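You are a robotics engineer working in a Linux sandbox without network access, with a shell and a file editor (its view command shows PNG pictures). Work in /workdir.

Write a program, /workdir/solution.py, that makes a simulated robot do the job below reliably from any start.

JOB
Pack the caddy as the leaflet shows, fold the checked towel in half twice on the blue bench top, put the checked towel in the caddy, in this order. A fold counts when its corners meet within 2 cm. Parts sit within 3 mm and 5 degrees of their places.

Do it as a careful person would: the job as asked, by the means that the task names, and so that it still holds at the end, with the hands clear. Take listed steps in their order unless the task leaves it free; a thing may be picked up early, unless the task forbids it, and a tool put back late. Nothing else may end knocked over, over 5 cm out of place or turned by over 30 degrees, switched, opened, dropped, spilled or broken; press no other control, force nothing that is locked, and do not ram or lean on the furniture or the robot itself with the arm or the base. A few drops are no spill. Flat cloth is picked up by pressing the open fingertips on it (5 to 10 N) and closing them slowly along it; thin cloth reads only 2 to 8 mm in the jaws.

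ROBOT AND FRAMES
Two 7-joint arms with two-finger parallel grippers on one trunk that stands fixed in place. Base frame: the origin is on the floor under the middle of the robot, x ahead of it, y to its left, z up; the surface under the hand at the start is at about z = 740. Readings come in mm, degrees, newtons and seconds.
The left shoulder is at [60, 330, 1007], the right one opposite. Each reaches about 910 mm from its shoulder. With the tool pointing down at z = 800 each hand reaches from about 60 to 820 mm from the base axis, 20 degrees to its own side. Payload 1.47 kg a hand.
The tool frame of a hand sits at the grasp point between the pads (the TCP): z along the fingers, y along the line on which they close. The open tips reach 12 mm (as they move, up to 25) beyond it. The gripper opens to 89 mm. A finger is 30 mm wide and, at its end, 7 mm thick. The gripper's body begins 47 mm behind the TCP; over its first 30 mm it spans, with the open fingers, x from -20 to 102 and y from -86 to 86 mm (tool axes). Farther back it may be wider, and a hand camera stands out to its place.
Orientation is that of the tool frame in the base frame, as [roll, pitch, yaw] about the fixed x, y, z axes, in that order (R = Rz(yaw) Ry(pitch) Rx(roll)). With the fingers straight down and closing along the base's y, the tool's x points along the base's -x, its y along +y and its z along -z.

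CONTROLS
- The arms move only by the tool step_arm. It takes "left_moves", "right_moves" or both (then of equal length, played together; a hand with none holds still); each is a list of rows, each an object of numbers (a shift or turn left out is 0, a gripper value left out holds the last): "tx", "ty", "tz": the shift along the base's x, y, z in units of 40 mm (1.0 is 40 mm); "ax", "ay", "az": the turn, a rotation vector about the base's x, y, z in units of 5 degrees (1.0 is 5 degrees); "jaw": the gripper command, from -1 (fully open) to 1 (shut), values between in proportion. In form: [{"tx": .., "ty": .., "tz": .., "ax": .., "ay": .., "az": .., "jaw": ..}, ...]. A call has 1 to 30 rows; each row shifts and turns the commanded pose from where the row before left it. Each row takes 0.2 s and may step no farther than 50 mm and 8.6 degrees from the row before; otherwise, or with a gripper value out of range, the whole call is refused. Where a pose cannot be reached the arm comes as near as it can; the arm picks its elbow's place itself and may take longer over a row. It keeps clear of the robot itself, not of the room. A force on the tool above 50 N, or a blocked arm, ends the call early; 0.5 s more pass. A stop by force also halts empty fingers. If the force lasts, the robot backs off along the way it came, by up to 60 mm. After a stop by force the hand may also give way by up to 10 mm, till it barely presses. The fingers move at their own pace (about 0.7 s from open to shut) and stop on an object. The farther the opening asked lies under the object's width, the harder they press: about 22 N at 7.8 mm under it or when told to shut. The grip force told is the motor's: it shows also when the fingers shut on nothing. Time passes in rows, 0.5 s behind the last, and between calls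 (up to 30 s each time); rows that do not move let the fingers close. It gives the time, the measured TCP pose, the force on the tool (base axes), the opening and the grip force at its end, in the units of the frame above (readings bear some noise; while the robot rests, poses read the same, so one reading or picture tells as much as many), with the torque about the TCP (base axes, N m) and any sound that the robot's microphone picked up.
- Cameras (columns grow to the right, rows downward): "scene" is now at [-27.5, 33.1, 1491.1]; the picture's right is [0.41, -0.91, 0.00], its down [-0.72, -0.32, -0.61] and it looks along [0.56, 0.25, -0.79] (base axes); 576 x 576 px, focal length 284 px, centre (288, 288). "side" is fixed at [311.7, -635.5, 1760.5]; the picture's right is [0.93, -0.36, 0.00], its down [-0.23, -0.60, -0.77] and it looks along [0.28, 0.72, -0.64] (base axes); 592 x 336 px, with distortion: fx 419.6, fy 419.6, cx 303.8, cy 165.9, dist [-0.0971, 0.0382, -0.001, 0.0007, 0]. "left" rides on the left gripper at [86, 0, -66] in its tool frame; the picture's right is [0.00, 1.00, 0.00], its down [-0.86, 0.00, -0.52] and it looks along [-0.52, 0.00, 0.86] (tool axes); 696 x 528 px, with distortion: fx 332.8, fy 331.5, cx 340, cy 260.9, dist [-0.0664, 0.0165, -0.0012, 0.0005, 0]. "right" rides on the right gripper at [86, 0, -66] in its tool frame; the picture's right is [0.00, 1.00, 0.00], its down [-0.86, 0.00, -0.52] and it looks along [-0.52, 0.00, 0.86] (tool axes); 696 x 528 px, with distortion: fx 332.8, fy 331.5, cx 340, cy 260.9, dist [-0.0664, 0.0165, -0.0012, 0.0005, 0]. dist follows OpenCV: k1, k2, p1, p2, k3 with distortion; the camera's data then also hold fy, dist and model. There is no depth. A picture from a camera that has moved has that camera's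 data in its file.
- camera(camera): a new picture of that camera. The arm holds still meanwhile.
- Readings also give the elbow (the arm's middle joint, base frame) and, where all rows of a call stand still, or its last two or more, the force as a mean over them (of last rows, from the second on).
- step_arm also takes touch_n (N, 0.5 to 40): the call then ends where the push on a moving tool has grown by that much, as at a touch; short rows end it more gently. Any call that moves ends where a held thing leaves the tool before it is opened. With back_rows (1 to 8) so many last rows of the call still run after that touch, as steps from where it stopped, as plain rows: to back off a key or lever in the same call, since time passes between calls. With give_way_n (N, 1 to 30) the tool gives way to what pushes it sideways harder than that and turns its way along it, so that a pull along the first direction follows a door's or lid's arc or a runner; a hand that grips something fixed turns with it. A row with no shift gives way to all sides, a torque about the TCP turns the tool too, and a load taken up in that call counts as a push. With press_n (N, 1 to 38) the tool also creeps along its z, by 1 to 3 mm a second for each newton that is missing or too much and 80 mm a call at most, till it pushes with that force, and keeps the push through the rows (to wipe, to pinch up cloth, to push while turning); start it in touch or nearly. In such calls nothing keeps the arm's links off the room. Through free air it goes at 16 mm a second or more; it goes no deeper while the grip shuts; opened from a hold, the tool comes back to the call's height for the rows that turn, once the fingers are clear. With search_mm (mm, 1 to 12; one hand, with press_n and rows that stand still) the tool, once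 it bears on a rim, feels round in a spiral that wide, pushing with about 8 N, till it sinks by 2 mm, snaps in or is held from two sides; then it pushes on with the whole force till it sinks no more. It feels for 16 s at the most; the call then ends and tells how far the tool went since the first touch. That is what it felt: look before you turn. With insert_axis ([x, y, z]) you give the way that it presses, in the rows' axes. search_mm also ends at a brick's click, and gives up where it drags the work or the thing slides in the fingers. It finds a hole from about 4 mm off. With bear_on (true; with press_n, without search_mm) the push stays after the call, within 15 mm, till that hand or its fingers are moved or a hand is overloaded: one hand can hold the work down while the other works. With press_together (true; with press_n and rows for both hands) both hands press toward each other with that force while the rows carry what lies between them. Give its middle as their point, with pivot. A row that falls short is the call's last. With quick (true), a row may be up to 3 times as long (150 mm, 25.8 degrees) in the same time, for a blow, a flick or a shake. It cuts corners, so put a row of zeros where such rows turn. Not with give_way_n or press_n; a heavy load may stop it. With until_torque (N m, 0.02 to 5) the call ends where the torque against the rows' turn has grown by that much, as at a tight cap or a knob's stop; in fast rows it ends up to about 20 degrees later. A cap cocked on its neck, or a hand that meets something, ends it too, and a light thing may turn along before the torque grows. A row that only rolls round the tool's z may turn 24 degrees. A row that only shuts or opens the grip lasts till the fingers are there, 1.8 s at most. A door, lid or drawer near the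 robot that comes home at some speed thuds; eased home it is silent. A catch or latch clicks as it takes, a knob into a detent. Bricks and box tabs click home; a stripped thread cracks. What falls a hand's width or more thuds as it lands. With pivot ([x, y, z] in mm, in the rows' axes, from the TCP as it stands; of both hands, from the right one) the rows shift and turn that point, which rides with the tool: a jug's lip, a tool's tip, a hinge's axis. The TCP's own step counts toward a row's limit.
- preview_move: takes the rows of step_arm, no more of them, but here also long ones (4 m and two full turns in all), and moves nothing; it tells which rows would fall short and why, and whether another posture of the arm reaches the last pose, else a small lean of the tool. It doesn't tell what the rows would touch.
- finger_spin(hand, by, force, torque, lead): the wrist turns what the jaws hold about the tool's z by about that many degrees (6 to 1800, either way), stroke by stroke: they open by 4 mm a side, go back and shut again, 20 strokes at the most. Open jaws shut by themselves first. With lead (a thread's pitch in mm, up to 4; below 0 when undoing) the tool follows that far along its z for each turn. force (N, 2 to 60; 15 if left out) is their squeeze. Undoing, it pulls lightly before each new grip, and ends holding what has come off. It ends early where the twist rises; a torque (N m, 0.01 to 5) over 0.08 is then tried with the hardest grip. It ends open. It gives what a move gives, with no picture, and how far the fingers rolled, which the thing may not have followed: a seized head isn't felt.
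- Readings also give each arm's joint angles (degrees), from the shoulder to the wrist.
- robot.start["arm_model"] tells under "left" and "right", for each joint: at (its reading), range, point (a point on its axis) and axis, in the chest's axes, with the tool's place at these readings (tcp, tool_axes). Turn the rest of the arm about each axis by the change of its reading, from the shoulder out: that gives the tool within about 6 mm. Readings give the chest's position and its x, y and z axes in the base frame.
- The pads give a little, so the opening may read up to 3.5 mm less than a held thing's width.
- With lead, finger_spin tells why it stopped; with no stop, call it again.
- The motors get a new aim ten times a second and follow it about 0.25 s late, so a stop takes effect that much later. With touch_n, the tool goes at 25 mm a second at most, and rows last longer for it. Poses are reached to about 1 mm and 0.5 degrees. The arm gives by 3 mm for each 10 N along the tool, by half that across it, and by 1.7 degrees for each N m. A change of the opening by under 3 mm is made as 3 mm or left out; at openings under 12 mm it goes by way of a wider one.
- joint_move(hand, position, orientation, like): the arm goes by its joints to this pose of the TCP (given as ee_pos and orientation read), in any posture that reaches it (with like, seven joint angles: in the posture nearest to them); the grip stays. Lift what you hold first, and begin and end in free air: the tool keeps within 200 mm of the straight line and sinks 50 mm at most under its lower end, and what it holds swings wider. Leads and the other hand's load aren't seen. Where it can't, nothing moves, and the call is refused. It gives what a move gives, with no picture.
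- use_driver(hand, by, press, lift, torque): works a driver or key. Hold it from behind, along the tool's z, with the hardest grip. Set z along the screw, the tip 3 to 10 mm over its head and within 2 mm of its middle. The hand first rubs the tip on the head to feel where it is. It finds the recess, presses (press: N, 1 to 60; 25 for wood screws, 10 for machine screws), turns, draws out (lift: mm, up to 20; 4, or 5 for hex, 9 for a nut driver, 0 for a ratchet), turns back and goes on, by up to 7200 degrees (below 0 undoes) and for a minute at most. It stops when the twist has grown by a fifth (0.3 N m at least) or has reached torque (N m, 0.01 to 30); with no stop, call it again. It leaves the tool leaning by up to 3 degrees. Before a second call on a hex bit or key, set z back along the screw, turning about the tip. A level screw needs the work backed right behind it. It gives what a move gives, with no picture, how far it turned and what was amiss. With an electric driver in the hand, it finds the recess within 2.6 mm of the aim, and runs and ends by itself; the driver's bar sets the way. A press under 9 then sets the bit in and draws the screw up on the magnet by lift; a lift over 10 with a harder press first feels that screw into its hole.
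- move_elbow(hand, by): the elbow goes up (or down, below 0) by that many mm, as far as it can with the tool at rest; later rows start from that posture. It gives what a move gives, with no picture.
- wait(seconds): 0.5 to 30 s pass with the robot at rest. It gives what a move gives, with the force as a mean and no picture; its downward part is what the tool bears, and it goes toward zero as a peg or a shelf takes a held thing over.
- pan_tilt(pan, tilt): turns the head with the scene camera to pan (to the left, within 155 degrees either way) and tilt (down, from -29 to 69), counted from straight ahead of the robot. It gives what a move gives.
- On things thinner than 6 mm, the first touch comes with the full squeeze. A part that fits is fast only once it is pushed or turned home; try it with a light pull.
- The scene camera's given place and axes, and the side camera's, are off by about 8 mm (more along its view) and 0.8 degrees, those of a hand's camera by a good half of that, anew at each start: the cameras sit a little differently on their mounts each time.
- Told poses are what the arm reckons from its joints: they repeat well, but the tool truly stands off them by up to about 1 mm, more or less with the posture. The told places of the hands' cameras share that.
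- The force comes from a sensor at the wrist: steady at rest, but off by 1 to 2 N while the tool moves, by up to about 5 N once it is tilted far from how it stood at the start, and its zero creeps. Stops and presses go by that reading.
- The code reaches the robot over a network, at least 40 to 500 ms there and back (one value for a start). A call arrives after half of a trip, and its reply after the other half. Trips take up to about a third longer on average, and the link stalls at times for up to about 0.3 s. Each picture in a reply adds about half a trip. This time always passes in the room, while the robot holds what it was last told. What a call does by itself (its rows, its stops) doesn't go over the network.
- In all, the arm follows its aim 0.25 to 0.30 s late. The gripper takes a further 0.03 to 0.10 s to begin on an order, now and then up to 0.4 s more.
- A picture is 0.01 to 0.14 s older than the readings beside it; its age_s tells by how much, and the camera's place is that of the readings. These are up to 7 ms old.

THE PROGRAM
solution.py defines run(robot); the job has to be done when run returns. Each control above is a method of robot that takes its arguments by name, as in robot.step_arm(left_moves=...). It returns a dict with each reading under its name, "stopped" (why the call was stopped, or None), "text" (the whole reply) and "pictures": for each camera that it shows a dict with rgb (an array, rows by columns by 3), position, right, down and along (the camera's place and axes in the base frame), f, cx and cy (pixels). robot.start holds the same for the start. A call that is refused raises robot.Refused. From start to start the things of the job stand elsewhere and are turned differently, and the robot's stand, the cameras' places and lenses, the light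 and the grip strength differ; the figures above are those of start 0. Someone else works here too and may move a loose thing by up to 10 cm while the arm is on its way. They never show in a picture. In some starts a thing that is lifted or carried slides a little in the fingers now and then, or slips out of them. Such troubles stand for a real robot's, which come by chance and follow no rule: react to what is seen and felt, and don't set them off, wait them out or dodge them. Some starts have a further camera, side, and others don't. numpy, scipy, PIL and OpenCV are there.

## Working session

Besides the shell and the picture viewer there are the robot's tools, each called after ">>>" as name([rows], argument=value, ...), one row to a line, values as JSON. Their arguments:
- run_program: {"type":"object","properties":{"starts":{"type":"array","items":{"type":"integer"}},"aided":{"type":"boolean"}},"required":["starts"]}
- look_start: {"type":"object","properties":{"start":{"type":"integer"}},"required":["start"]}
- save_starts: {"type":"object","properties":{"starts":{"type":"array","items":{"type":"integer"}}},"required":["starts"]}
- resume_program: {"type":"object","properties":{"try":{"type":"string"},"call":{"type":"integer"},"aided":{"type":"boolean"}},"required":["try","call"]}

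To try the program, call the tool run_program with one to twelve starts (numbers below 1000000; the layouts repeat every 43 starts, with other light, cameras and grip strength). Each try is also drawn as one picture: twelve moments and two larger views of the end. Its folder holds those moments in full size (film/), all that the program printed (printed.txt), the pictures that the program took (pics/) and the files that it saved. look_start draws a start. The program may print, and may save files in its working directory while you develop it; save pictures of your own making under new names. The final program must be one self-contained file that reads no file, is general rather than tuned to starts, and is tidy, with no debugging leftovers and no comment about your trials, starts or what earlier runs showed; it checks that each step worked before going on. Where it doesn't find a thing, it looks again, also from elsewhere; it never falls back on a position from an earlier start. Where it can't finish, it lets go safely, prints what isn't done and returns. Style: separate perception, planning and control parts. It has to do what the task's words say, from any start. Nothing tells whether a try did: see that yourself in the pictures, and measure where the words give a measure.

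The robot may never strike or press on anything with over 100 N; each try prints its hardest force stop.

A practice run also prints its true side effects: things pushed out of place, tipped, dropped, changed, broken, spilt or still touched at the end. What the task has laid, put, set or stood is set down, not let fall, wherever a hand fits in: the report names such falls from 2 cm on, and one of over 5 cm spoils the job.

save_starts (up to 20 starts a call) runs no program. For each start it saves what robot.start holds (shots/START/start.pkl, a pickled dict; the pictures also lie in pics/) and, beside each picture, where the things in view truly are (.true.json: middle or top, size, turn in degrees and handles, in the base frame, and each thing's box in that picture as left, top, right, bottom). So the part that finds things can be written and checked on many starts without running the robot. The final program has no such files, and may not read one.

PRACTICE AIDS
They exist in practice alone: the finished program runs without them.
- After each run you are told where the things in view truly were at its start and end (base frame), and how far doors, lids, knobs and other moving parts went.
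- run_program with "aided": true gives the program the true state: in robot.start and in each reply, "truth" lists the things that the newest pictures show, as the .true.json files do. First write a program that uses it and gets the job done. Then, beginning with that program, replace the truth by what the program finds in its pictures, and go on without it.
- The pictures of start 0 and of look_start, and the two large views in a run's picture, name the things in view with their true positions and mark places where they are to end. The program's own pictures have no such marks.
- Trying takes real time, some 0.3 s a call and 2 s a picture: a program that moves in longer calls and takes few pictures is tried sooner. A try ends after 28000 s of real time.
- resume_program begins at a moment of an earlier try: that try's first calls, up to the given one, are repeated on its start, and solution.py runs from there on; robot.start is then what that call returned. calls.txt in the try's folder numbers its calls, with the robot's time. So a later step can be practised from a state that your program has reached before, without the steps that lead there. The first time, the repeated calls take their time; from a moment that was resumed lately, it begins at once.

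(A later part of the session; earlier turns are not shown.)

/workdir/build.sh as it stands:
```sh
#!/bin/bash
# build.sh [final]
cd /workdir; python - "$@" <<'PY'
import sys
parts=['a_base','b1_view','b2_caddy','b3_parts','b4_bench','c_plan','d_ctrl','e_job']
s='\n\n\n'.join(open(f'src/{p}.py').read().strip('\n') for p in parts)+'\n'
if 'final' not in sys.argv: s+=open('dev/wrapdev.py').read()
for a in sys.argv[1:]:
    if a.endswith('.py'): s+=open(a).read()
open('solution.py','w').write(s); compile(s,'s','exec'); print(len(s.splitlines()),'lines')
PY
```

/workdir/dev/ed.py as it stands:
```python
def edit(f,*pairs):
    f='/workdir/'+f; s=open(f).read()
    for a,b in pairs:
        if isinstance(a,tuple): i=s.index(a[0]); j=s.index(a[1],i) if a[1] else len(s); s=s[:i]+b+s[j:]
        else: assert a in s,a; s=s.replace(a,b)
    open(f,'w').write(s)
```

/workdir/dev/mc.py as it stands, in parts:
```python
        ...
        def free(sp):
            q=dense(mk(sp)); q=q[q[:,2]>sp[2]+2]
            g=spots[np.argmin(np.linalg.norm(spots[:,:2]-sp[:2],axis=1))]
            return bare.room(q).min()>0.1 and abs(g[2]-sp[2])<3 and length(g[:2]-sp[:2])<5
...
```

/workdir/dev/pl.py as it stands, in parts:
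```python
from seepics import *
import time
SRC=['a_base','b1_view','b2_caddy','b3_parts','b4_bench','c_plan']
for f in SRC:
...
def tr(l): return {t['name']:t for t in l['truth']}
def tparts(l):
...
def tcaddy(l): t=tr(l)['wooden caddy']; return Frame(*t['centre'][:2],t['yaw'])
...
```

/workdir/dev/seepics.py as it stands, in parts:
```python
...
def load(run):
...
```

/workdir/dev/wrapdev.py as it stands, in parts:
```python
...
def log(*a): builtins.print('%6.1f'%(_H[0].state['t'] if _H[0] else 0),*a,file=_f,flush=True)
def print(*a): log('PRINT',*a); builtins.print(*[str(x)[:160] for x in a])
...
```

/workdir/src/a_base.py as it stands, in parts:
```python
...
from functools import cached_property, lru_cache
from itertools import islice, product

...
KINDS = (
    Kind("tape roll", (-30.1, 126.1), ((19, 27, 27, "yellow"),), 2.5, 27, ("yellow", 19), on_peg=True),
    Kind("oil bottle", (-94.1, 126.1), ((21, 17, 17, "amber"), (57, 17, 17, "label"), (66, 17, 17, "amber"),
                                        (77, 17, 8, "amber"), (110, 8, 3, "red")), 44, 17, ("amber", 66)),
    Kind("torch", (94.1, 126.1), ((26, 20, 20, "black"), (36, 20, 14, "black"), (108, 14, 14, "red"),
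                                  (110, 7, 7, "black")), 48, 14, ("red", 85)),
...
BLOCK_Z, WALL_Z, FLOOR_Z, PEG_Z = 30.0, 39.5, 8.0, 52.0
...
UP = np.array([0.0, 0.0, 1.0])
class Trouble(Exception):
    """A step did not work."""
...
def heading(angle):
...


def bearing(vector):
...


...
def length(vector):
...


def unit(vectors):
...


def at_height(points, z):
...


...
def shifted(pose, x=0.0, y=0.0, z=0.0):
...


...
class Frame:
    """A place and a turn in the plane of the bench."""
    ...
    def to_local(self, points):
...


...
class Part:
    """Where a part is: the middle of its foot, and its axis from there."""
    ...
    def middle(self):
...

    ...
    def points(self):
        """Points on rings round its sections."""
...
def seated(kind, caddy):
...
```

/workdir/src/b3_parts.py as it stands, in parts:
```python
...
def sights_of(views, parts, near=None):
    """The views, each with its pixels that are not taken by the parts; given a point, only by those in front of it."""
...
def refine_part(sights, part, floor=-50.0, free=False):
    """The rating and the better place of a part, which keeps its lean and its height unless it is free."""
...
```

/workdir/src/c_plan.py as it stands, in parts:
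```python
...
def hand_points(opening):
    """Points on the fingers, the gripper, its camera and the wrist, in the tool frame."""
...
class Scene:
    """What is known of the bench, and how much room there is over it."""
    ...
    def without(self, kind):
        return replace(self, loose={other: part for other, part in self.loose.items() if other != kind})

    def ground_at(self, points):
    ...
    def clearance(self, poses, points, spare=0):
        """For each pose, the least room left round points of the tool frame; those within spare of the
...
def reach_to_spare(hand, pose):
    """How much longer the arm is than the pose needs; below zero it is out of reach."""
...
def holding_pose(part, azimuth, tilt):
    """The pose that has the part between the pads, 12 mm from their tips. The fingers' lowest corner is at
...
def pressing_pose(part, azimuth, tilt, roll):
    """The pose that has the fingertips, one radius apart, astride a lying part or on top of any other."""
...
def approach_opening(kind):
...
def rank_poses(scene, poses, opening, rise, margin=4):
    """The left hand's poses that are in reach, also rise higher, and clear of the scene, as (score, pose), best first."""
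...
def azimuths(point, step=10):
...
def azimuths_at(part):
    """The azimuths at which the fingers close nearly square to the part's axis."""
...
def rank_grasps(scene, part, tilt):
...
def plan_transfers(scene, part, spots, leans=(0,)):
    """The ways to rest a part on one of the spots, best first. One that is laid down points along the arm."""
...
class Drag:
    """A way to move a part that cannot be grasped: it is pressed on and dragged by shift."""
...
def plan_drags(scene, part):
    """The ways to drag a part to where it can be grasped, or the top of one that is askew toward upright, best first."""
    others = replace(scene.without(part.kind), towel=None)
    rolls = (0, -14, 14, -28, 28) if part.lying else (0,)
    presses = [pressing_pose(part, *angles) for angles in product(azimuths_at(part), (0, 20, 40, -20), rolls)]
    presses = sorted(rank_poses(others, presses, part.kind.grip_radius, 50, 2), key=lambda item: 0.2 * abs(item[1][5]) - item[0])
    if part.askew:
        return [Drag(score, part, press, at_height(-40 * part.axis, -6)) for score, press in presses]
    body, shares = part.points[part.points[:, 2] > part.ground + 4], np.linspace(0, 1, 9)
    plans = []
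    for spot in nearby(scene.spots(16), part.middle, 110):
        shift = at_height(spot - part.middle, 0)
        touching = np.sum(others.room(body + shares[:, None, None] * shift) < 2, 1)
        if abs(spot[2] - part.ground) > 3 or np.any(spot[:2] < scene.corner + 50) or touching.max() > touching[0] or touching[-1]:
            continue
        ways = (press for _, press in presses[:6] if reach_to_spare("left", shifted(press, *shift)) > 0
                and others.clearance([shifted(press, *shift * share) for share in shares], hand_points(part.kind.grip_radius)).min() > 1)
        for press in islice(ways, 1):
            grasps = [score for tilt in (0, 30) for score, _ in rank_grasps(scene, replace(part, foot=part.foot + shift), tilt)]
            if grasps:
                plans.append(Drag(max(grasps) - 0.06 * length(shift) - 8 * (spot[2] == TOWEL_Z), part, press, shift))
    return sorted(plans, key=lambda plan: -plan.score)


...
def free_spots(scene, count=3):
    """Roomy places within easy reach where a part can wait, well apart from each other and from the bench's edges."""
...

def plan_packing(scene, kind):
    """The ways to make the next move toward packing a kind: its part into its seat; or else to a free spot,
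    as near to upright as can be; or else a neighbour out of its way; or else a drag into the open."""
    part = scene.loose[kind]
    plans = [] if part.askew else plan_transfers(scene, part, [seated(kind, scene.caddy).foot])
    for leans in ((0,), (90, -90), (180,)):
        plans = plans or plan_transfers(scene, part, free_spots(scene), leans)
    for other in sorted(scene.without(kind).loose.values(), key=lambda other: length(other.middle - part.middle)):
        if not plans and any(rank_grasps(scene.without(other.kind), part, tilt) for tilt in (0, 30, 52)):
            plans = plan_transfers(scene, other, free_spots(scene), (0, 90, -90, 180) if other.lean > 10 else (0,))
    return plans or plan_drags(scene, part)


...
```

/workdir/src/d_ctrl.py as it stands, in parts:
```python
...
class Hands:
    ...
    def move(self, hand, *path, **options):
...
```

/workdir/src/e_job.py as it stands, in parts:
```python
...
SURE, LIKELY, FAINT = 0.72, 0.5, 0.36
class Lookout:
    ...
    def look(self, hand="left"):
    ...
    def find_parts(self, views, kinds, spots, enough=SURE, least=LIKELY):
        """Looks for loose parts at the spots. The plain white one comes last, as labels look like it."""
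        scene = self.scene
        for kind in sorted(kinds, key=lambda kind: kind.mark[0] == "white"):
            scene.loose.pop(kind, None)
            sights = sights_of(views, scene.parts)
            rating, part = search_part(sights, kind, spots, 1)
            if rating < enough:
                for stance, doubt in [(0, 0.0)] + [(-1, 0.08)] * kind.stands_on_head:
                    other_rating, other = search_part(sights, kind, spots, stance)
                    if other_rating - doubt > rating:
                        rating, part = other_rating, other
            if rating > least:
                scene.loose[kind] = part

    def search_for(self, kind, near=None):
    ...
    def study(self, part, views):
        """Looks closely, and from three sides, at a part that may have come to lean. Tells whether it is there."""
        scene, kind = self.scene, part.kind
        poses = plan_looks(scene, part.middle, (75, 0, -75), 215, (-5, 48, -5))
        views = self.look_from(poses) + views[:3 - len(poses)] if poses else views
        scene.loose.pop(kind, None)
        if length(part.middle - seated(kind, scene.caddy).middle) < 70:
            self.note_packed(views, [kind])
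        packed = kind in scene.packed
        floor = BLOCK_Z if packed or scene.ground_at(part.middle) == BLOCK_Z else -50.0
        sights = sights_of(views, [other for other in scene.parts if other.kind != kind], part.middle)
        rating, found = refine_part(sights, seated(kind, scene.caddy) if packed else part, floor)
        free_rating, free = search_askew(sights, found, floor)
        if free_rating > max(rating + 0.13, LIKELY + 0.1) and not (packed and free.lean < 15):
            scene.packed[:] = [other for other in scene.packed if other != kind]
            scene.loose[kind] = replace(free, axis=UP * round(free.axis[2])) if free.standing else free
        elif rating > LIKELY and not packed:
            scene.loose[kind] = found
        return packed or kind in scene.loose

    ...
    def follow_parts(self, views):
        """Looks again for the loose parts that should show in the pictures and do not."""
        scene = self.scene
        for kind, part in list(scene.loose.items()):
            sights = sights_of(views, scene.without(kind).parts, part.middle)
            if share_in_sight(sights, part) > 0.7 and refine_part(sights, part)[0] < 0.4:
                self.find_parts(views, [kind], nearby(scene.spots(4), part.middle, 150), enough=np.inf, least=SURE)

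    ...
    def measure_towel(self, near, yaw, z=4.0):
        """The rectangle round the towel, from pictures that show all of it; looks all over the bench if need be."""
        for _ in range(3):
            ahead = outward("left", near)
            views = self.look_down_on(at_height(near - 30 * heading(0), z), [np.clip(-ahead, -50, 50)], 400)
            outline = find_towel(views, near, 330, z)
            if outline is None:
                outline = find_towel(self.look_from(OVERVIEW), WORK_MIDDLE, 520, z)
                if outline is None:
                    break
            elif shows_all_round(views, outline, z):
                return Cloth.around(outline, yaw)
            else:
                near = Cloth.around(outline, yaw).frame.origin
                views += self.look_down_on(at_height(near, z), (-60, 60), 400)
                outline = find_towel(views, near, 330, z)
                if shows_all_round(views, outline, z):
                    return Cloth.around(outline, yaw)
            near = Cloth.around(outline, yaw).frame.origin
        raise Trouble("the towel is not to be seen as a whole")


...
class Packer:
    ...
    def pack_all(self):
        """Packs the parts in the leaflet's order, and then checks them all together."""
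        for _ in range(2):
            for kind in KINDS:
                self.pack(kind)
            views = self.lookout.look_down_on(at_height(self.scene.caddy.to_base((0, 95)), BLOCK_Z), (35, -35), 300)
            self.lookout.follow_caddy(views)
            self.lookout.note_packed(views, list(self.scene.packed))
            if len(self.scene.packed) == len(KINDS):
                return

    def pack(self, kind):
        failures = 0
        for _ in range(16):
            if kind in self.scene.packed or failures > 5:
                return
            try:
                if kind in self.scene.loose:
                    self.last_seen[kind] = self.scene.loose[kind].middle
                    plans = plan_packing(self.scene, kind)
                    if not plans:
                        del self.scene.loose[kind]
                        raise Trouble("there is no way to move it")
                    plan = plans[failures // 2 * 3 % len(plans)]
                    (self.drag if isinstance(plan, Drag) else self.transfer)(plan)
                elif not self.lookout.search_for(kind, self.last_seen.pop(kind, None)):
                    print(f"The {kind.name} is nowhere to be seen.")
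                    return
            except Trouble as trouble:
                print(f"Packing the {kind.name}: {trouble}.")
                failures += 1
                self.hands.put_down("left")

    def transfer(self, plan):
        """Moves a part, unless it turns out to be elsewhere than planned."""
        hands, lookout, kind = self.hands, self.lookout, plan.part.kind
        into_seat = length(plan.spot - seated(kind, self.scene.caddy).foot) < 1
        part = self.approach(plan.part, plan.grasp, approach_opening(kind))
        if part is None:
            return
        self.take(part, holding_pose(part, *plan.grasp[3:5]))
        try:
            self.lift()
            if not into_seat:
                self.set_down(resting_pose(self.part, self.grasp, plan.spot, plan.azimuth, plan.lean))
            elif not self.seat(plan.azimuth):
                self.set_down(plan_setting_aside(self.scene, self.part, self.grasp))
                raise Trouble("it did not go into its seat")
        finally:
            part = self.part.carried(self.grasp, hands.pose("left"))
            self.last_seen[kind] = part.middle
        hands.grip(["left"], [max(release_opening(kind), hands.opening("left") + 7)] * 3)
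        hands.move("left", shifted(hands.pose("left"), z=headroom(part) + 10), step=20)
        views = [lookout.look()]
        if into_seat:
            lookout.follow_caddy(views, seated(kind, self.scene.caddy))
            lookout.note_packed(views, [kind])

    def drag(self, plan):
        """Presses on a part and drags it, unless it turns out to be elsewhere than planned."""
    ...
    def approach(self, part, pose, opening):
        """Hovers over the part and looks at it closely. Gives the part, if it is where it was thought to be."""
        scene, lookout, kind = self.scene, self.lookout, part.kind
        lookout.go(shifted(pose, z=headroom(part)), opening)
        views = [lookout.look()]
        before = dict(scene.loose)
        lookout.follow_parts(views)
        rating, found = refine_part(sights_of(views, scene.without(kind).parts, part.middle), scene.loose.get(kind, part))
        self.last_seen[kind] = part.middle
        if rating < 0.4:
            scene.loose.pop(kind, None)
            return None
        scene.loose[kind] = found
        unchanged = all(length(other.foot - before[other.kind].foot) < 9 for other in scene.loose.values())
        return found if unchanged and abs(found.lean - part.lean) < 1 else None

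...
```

```bash
cd /workdir/dev; cat t_askew_plan.py; cat droptest.py; cat > /tmp/e3.py <<'E'
import ed
ed.edit('src/c_plan.py',
('''        return replace(self, loose={other: part for other, part in self.loose.items() if other != kind})
''','''        return replace(self, loose={other: part for other, part in self.loose.items() if other != kind},
                       packed=[other for other in self.packed if other != kind])

    def note(self, kind, loose=None, packed=False):
        """Notes a kind as loose at a place, or as packed, or else as unseen."""
        others = self.without(kind)
        self.loose, self.packed = {**others.loose, **({kind: loose} if loose else {})}, others.packed + [kind] * packed
'''),
('''    """The ways to drag a part to where it can be grasped, or the top of one that is askew toward upright, best first."""
    others = replace(scene.without(part.kind), towel=None)
    rolls = (0, -14, 14, -28, 28) if part.lying else (0,)
    presses = [pressing_pose(part, *angles) for angles in product(azimuths_at(part), (0, 20, 40, -20), rolls)]
    presses = sorted(rank_poses(others, presses, part.kind.grip_radius, 50, 2), key=lambda item: 0.2 * abs(item[1][5]) - item[0])
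    if part.askew:
        return [Drag(score, part, press, at_height(-40 * part.axis, -6)) for score, press in presses]
    body, shares = part.points[part.points[:, 2] > part.ground + 4], np.linspace(0, 1, 9)
    plans = []
''','''    """The ways to drag a part to where it can be grasped, best first. The top of one that is askew is dragged
    toward upright, or else some other way."""
    others, shares = replace(scene.without(part.kind), towel=None), np.linspace(0, 1, 9)
    choices = product(azimuths(part.middle, 20) if part.askew else azimuths_at(part), (0, 20, 40, -20),
                      (0,) if part.standing else (0, -14, 14, -28, 28))
    presses = rank_poses(others, [pressing_pose(part, *angles) for angles in choices], part.kind.grip_radius, 50, 2)
    presses = [press for _, press in sorted(presses, key=lambda item: 0.2 * abs(item[1][5]) - item[0])]

    def best_press(shift, candidates):
        return islice((press for press in candidates if reach_to_spare("left", shifted(press, *shift)) > 0 and others.clearance(
            [shifted(press, *shift * share) for share in shares], hand_points(part.kind.grip_radius)).min() > 1), 1)

    if part.askew:
        shifts = at_height(40 * length(part.axis[:2]) * heading(bearing(part.axis) + np.array([180, 0, 90, -90])).T, -6)
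        return [Drag(0, part, press, shift) for shift in shifts for press in best_press(shift, presses[:40])]
    body, plans = part.points[part.points[:, 2] > part.ground + 4], []
'''),
('''        ways = (press for _, press in presses[:6] if reach_to_spare("left", shifted(press, *shift)) > 0
                and others.clearance([shifted(press, *shift * share) for share in shares], hand_points(part.kind.grip_radius)).min() > 1)
        for press in islice(ways, 1):
''','''        for press in best_press(shift, presses[:6]):
'''),
('''    for other in sorted(scene.without(kind).loose.values(), key=lambda other: length(other.middle - part.middle)):
''','''    for other in sorted(scene.without(kind).parts, key=lambda other: (other.kind in scene.packed, length(other.middle - part.middle))):
'''))
E
./py /tmp/e3.py; grep -n "scene.loose\|scene.packed" ../src/e_job.py
```

```text
from mc import *
def tr1(a):
    k,name,lean,az=a; t,corner=L[k]; kind=next(q for q in KINDS if q.name==name); n=KINDS.index(kind)
    s=Scene(corner=corner,caddy=Frame(*t['caddy']),leaflet=LEAF[k],towel=Cloth.around(t['towel'],0),packed=list(KINDS[:n]),loose={q:Part(q,t['parts'][q.name]) for q in KINDS[n+1:]})
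    ax=leaning(np.array(az+s.caddy.yaw),np.array(lean)); mid=at_height(s.caddy.to_base(kind.seat)+(8 if kind.on_peg else 0)*unit(ax[:2]),54. if kind.on_peg else 47.)
    part=s.loose[kind]=Part(kind,mid-ax*kind.height/2,ax)
    for leans in ((0,),(90,-90),(180,)):
        if plan_transfers(s,part,free_spots(s),leans): return a,'ULD'[(0,90,180).index(leans[0])]
    return a,'-'
if __name__=='__main__':
    ks=sorted(LEAF)[::9]
    J=[(k,n,l,az) for n,ls in(('tape roll',(35,)),('grease tin',(40,66,120)),('wire reel',(35,50))) for l in ls for k in ks for az in range(0,360,20)]
    with Pool(2) as P: R=P.map(tr1,J,chunksize=6)
    d=collections.defaultdict(lambda:collections.defaultdict(str))
    for (k,n,l,az),r in R: d[n,l][k]+=r
    for a,b in d.items(): print(a,*b.values())


# experiment: let each part fall once over the caddy, and let the normal packing recover it
_dropped=set(); _seat=Packer.seat
def _dseat(self,azimuth):
    kind=self.part.kind
    if kind in _dropped: return _seat(self,azimuth)
    _dropped.add(kind); H=self.hands; rng=np.random.default_rng(int(H.state['t']*10))
    r=rng.choice([3,8,15,25,45]); off=heading(rng.uniform(0,360))*r
    pose=shifted(resting_pose(self.part,self.grasp,seated(kind,self.scene.caddy).foot,azimuth),*off,57)
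    if self.scene.clearance([pose],hand_points(H.opening('left')+8))[0]<8 or reach_to_spare('left',pose)<0: return _seat(self,azimuth)
    self.carry(pose); H.grip(['left'],[H.opening('left')+8]*2); H.grip(['left'],[0]*2)
    log('DROP',kind.name,r)
    if H.holds('left'): return _seat(self,azimuth)
    raise Trouble('drop %d'%r)
Packer.seat=_dseat
def _stop(self): raise Trouble('end of test')
Folder.fold_once=_stop
110:            scene.loose.pop(kind, None)
119:                scene.loose[kind] = part
131:            if kind not in scene.packed:
143:        scene.loose.pop(kind, None)
146:        packed = kind in scene.packed
152:            scene.packed[:] = [other for other in scene.packed if other != kind]
153:            scene.loose[kind] = replace(free, axis=UP * round(free.axis[2])) if free.standing else free
155:            scene.loose[kind] = found
156:        return packed or kind in scene.loose
160:        scene = replace(self.scene, loose={**self.scene.loose, **({held.kind: held} if held else {})})
175:        for kind, part in list(scene.loose.items()):
191:            scene.packed[:] = [other for other in scene.packed if other != kind]
193:                scene.packed.append(kind)
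194:                scene.loose.pop(kind, None)
237:            self.lookout.note_packed(views, list(self.scene.packed))
238:            if len(self.scene.packed) == len(KINDS):
244:            if kind in self.scene.packed or failures > 5:
247:                if kind in self.scene.loose:
248:                    self.last_seen[kind] = self.scene.loose[kind].middle
251:                        del self.scene.loose[kind]
295:        del self.scene.loose[kind]
308:        before = dict(scene.loose)
310:        rating, found = refine_part(sights_of(views, scene.without(kind).parts, part.middle), scene.loose.get(kind, part))
313:            scene.loose.pop(kind, None)
315:        scene.loose[kind] = found
316:        unchanged = all(length(other.foot - before[other.kind].foot) < 9 for other in scene.loose.values())
322:        del self.scene.loose[kind]
604:    to_do[:0] = [f"packing the {kind.name}" for kind in KINDS if kind not in lookout.scene.packed]
```

```bash
cd /workdir/dev; cat > /tmp/e4.py <<'E'
import ed
ed.edit('src/e_job.py',
('''            scene.loose.pop(kind, None)
            sights = sights_of(views, scene.parts)
''','''            scene.note(kind)
            sights = sights_of(views, scene.parts)
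'''),
('''            if rating > least:
                scene.loose[kind] = part
''','''            if rating > least:
                scene.note(kind, part)
'''),
('''        scene.loose.pop(kind, None)
        if length(part.middle''','''        scene.note(kind)
        if length(part.middle'''),
('''        sights = sights_of(views, [other for other in scene.parts if other.kind != kind], part.middle)
        rating, found = refine_part(sights, seated(kind, scene.caddy) if packed''','''        sights = sights_of(views, scene.without(kind).parts, part.middle)
        rating, found = refine_part(sights, seated(kind, scene.caddy) if packed'''),
('''            scene.packed[:] = [other for other in scene.packed if other != kind]
            scene.loose[kind] = replace(free, axis=UP * round(free.axis[2])) if free.standing else free
        elif rating > LIKELY and not packed:
            scene.loose[kind] = found
''','''            scene.note(kind, replace(free, axis=UP * round(free.axis[2])) if free.standing else free)
        elif rating > LIKELY and not packed:
            scene.note(kind, found)
'''),
('''            sights = sights_of(views, [other for other in scene.parts if other.kind != kind], part.middle)
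            rating, found = refine_part(sights, part, BLOCK_Z)
''','''            sights = sights_of(views, scene.without(kind).parts, part.middle)
            rating, found = refine_part(sights, part, BLOCK_Z)
'''),
('''            scene.packed[:] = [other for other in scene.packed if other != kind]
            if sits:
                scene.packed.append(kind)
                scene.loose.pop(kind, None)
''','''            scene.note(kind, None if sits else scene.loose.get(kind), bool(sits))
'''),
('''        for _ in range(2):
            for kind in KINDS:
                self.pack(kind)''','''        for _ in range(3):
            for kind in KINDS:
                self.pack(kind)'''),
('''        failures = 0
        for _ in range(16):''','''        failures, drags = 0, count()
        for _ in range(16):'''),
('''                        del self.scene.loose[kind]
                        raise Trouble("there is no way to move it")
                    plan = plans[failures // 2 * 3 % len(plans)]
                    (self.drag if isinstance(plan, Drag) else self.transfer)(plan)
''','''                        self.scene.note(kind)
                        raise Trouble("there is no way to move it")
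                    if isinstance(plans[0], Drag):
                        self.drag(plans[next(drags) % len(plans)])
                    else:
                        self.transfer(plans[failures // 2 * 3 % len(plans)])
'''),
('''        del self.scene.loose[kind]
        hands.move("left", shifted(press, z=15)''','''        self.scene.note(kind)
        hands.move("left", shifted(press, z=15)'''),
('''        views = [lookout.look()]
        before = dict(scene.loose)
''','''        views = [lookout.look()]
        scene.note(kind, part)
        before = dict(scene.loose)
'''),
('''        if rating < 0.4:
            scene.loose.pop(kind, None)
            return None
        scene.loose[kind] = found
''','''        if rating < 0.4:
            scene.note(kind)
            return None
        scene.note(kind, found)
'''),
('''        del self.scene.loose[kind]
        hands.move("left", shifted(grasp''','''        self.scene.note(kind)
        hands.move("left", shifted(grasp'''))
ed.edit('src/a_base.py',("from itertools import islice, product","from itertools import count, islice, product"))
E
./py /tmp/e4.py; cd ..; grep -n "\bcount\b" src/*.py | cut -c1-140
```

```text
src/a_base.py:3:Lengths are in mm and angles in degrees, along the base's axes, but heights count from the bench top.
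src/a_base.py:9:from itertools import count, islice, product
src/a_base.py:161:    count = int(max(1, np.ceil(length(change[:3]) / step), np.ceil(angle / turn)))
src/a_base.py:162:    return [start + change * k / count for k in range(1, count + 1)]
src/b3_parts.py:20:        count = int(np.ceil((top - bottom) / 8))
src/b3_parts.py:21:        for share in (np.arange(count) + 0.5) / count:
src/b3_parts.py:25:                skin.append((radial * radius + UP * height, normal(section, radial) * radius * (top - bottom) / count * 0
src/b3_parts.py:69:    count = len(feet)
src/b3_parts.py:70:    points = np.concatenate([np.tile(rims, (count, 1, 1)), flank_normals * np.abs(radii)[:, None] + UP * heights[:, None]
src/b3_parts.py:72:    outwards = np.concatenate([np.tile(unit(first + second), (count, 1, 1)), flank_normals], 1)
src/b4_bench.py:45:    count, patches = cv2.connectedComponents(cv2.morphologyEx(cloth, cv2.MORPH_OPEN, disc(5)))
src/b4_bench.py:46:    reds = np.bincount(patches[(red > 0) & (patches > 0)], minlength=count) * scale ** 2
src/c_plan.py:293:def free_spots(scene, count=3):
src/c_plan.py:304:    for _ in range(count):
src/d_ctrl.py:51:            count = max(len(between(current[hand], goal, step, turn)) for hand, goal in zip(paths, goals))
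src/d_ctrl.py:53:                poses = np.linspace(current[hand], goal, count + 1)
src/e_job.py:238:        failures, drags = 0, count()
```

```bash
cd /workdir/dev; cat > /tmp/e5.py <<'E'
import ed
ed.edit('src/a_base.py',("from itertools import count, islice, product","from itertools import islice, product"))
ed.edit('src/e_job.py',("failures, drags = 0, count()","failures = drags = 0"),
('''                        self.drag(plans[next(drags) % len(plans)])
''','''                        drags += 1
                        self.drag(plans[(drags - 1) % len(plans)])
'''))
E
./py /tmp/e5.py; cat > /tmp/t.py <<'E'
from pl import *
import re,time
for run,name in(('060_start122','wire'),('060_start120','tape')):
    txt=open(f'/workdir/runs/{run}/log.txt').read(); L=load(run)
    m=[x for x in re.findall(r'search_askew \(([\d.]+) (\w+)@(\[.*?\]) ax(\[.*?\])',txt) if x[1]==name][-1]
    kind=[k for k in KINDS if k.name.startswith(name)][0]
    l=[l for l in L if l['truth'] and 'wooden caddy' in tr(l)][-1]
    lf=Frame(*eval(re.findall(r'find_leaflet \([\d.]+ F(\(.*?\))',txt)[-1])); corner=np.array(eval(re.findall(r'find_bench_corner (\[.*\])',txt)[-1]))
    s=Scene(corner=corner,caddy=tcaddy(l),leaflet=lf,packed=[k for k in KINDS if k!=kind] if name=='wire' else [])
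    s.note(kind,Part(kind,np.array(eval(m[2])),unit(np.array(eval(m[3]))))); print(m,s.loose[kind].lean)
    t=time.time(); P=plan_packing(s,kind); print(time.time()-t,len(P))
    for p in P[:4]: print(type(p).__name__,p.part.kind.name,*( (p.press.round(),p.shift.round()) if isinstance(p,Drag) else (p.grasp.round(),p.spot,p.lean)))
    t=time.time(); P=plan_drags(s,s.loose[kind]); print(time.time()-t,[(p.press.round().tolist(),p.shift.round().tolist()) for p in P])
E
./py /tmp/t.py
```

```text
('1.02', 'wire', '[439.5, 643.4, 39.3]', '[0.58, 0.76, 0.31]') 72.0343801872183
1.0591871738433838 3
Drag wire reel [465. 675. 101.  60.   0.   0.] [-23. -30.  -6.]
Drag wire reel [465. 675. 101.  60.   0.   0.] [-30.  23.  -6.]
Drag wire reel [457. 678. 104. -20.  20.   0.] [ 30. -23.  -6.]
0.7815136909484863 [([465.0, 675.0, 101.0, 60.0, 0.0, 0.0], [-23.0, -30.0, -6.0]), ([465.0, 675.0, 101.0, 60.0, 0.0, 0.0], [-30.0, 23.0, -6.0]), ([457.0, 678.0, 104.0, -20.0, 20.0, 0.0], [30.0, -23.0, -6.0])]
('1.21', 'tape', '[639.6, 647.6, 18.3]', '[-0.83, -0.12, 0.55]') 56.74186891492036
0.2247774600982666 0
0.11472892761230469 []
```

```bash
cd /workdir/dev; cat >> /tmp/t.py <<'E'
    part=s.loose[kind]; print('local',s.caddy.to_local(part.middle).round(),part.middle[2].round(),(bearing(part.axis)-s.caddy.yaw).__round__(),azimuths_at(part).round())
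    for o in [None]+s.packed:
        ss=s.without(o).without(kind)
        print(o and o.name,[round(ss.clearance([holding_pose(part,a,t) for a in azimuths_at(part)],hand_points(approach_opening(kind)),spare=1).max(),1) for t in(-25,-15,0,15,30,52)], o and len(plan_transfers(s,seated(o,s.caddy),free_spots(s))))
    print(s.leaflet.to_local(part.points[part.points[:,2].argmax()]),part.points[:,2].max())
E
./py /tmp/t.py | grep -v Drag | cut -c1-170
```

```text
('1.02', 'wire', '[439.5, 643.4, 39.3]', '[0.58, 0.76, 0.31]') 72.0343801872183
1.0976076126098633 3
0.7339749336242676 [([465.0, 675.0, 101.0, 60.0, 0.0, 0.0], [-23.0, -30.0, -6.0]), ([465.0, 675.0, 101.0, 60.0, 0.0, 0.0], [-30.0, 23.0, -6.0]), ([457.0, 678.0, 104.0, -2
local [26. 68.] 47.0 157 [40. 50. 60. 70.]
None [np.float64(0.0), np.float64(0.0), np.float64(0.0), np.float64(0.0), np.float64(0.0), np.float64(0.0)] None
tape roll [np.float64(0.0), np.float64(0.0), np.float64(0.0), np.float64(0.0), np.float64(0.0), np.float64(0.0)] 30
oil bottle [np.float64(0.2), np.float64(0.0), np.float64(0.0), np.float64(0.0), np.float64(0.0), np.float64(0.0)] 96
torch [np.float64(0.0), np.float64(0.0), np.float64(0.0), np.float64(0.0), np.float64(0.6), np.float64(1.2)] 108
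capacitor [np.float64(0.0), np.float64(0.0), np.float64(0.0), np.float64(0.0), np.float64(0.0), np.float64(0.0)] 12
solder tube [np.float64(0.0), np.float64(0.0), np.float64(0.0), np.float64(0.0), np.float64(0.0), np.float64(0.0)] 66
grease tin [np.float64(0.0), np.float64(0.0), np.float64(0.0), np.float64(0.0), np.float64(0.0), np.float64(0.0)] 60
fuse tube [np.float64(0.0), np.float64(0.0), np.float64(0.0), np.float64(0.0), np.float64(0.0), np.float64(0.0)] 42
[-225.73789396  107.4362938 ] 75.64143702906728
('1.21', 'tape', '[639.6, 647.6, 18.3]', '[-0.83, -0.12, 0.55]') 56.74186891492036
0.24959802627563477 0
0.13056635856628418 []
local [-32. 213.] 24.0 -81 [-11.  -1.   9.  19.  29. 169.]
None [np.float64(0.0), np.float64(0.0), np.float64(0.0), np.float64(0.0), np.float64(0.0), np.float64(0.0)] None
[ 27.50390033 -57.24210039] 51.29595697853037
```

```bash
cd /workdir/dev; cat > /tmp/e6.py <<'E'
import ed
ed.edit('src/c_plan.py',
('''def plan_packing(scene, kind):
''','''def plan_making_room(scene, part, neighbours):
    """The ways to set aside the nearest neighbour that keeps the part from being grasped."""
    def can_grasp(scene):
        return any(rank_grasps(scene, part, tilt) for tilt in (0, 30, 52))

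    cleared, plans = scene, []
    for other in sorted(neighbours, key=lambda other: (other.kind in scene.packed, length(other.middle - part.middle))):
        if not can_grasp(cleared.without(other.kind)):
            cleared = cleared.without(other.kind)
        elif not plans and not can_grasp(cleared):
            plans = plan_transfers(scene, other, free_spots(scene), (0, 90, -90, 180) if other.lean > 10 else (0,))
    return plans


def plan_packing(scene, kind):
'''),
(('''    for other in sorted(scene.without(kind).parts, key''','''    return plans or plan_drags(scene, part)
'''),'''    if part.askew:
        return plans or plan_making_room(scene, part, scene.parts) or plan_drags(scene, part)
    return plans or plan_making_room(scene, part, scene.loose.values()) or plan_drags(scene, part) or plan_making_room(scene, part, scene.parts)
'''))
E
cat ed.py; ./py /tmp/e6.py; sed -n '/^def plan_packing/,/^def plan_route/p' ../src/c_plan.py; ./py /tmp/t.py | head -5 | cut -c1-170
```

```text
def edit(f,*pairs):
    f='/workdir/'+f; s=open(f).read()
    for a,b in pairs:
        if isinstance(a,tuple): i=s.index(a[0]); j=s.index(a[1],i) if a[1] else len(s); s=s[:i]+b+s[j:]
        else: assert a in s,a; s=s.replace(a,b)
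    open(f,'w').write(s)
def plan_packing(scene, kind):
    """The ways to make the next move toward packing a kind: its part into its seat; or else to a free spot,
    as near to upright as can be; or else a neighbour out of its way; or else a drag into the open."""
    part = scene.loose[kind]
    plans = [] if part.askew else plan_transfers(scene, part, [seated(kind, scene.caddy).foot])
    for leans in ((0,), (90, -90), (180,)):
        plans = plans or plan_transfers(scene, part, free_spots(scene), leans)
    if part.askew:
        return plans or plan_making_room(scene, part, scene.parts) or plan_drags(scene, part)
    return plans or plan_making_room(scene, part, scene.loose.values()) or plan_drags(scene, part) or plan_making_room(scene, part, scene.parts)
    return plans or plan_drags(scene, part)


def plan_route(scene, hand, start, goal, points, lowest, margin=18):
('1.02', 'wire', '[439.5, 643.4, 39.3]', '[0.58, 0.76, 0.31]') 72.0343801872183
1.9708609580993652 108
Transfer torch [494. 582.  81.  30.   0.   0.] [476.1 110.1   0. ] 0
Transfer torch [494. 582.  81.  30.   0.   0.] [516.1 210.1   0. ] 0
Transfer torch [494. 582.  81.  30.   0.   0.] [416.1  30.1   0. ] 0
```

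```bash
cd /workdir/dev; cat > /tmp/e7.py <<'E'
import ed
ed.edit('src/c_plan.py',
('''    return plans or plan_making_room(scene, part, scene.loose.values()) or plan_drags(scene, part) or plan_making_room(scene, part, scene.parts)
    return plans or plan_drags(scene, part)
''','''    plans = plans or plan_making_room(scene, part, scene.loose.values()) or plan_drags(scene, part)
    return plans or plan_making_room(scene, part, scene.parts)
'''))
E
./py /tmp/e7.py; cd ..; ./build.sh final; python -m pyflakes solution.py 2>&1 | head; python - <<'E'
import ast,re,collections
s=open('/workdir/solution.py').read(); t=ast.parse(s)
names=collections.Counter(re.findall(r'\w+',s))
defs=set()
for n in ast.walk(t):
    if isinstance(n,(ast.FunctionDef,ast.ClassDef)): defs.add(n.name)
    if isinstance(n,ast.alias): defs.add(n.asname or n.name)
    if isinstance(n,ast.Name) and isinstance(n.ctx,ast.Store): defs.add(n.id)
    if isinstance(n,ast.Attribute) and isinstance(n.ctx,ast.Store): defs.add(n.attr)
    if isinstance(n,ast.arg): defs.add(n.arg)
print([d for d in defs if names[d]<2])
for f in ast.walk(t):
    if isinstance(f,ast.FunctionDef):
        st={n.id for n in ast.walk(f) if isinstance(n,ast.Name) and isinstance(n.ctx,ast.Store)}|{a.arg for a in f.args.args}
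        ld={n.id for n in ast.walk(f) if isinstance(n,ast.Name) and isinstance(n.ctx,ast.Load)}
        u=st-ld-{'_','self'}
        if u: print(f.name,u)
L=[len(l) for l in s.split('\n')]; print([ (k,sum(x>k for x in L)) for k in (100,120,130,140)])
E
```

```text
1989 lines
python3.13: No module named pyflakes
[]
[(100, 230), (120, 50), (130, 18), (140, 2)]
```

```bash
cd /workdir; ./build.sh
```

```text
2044 lines
```

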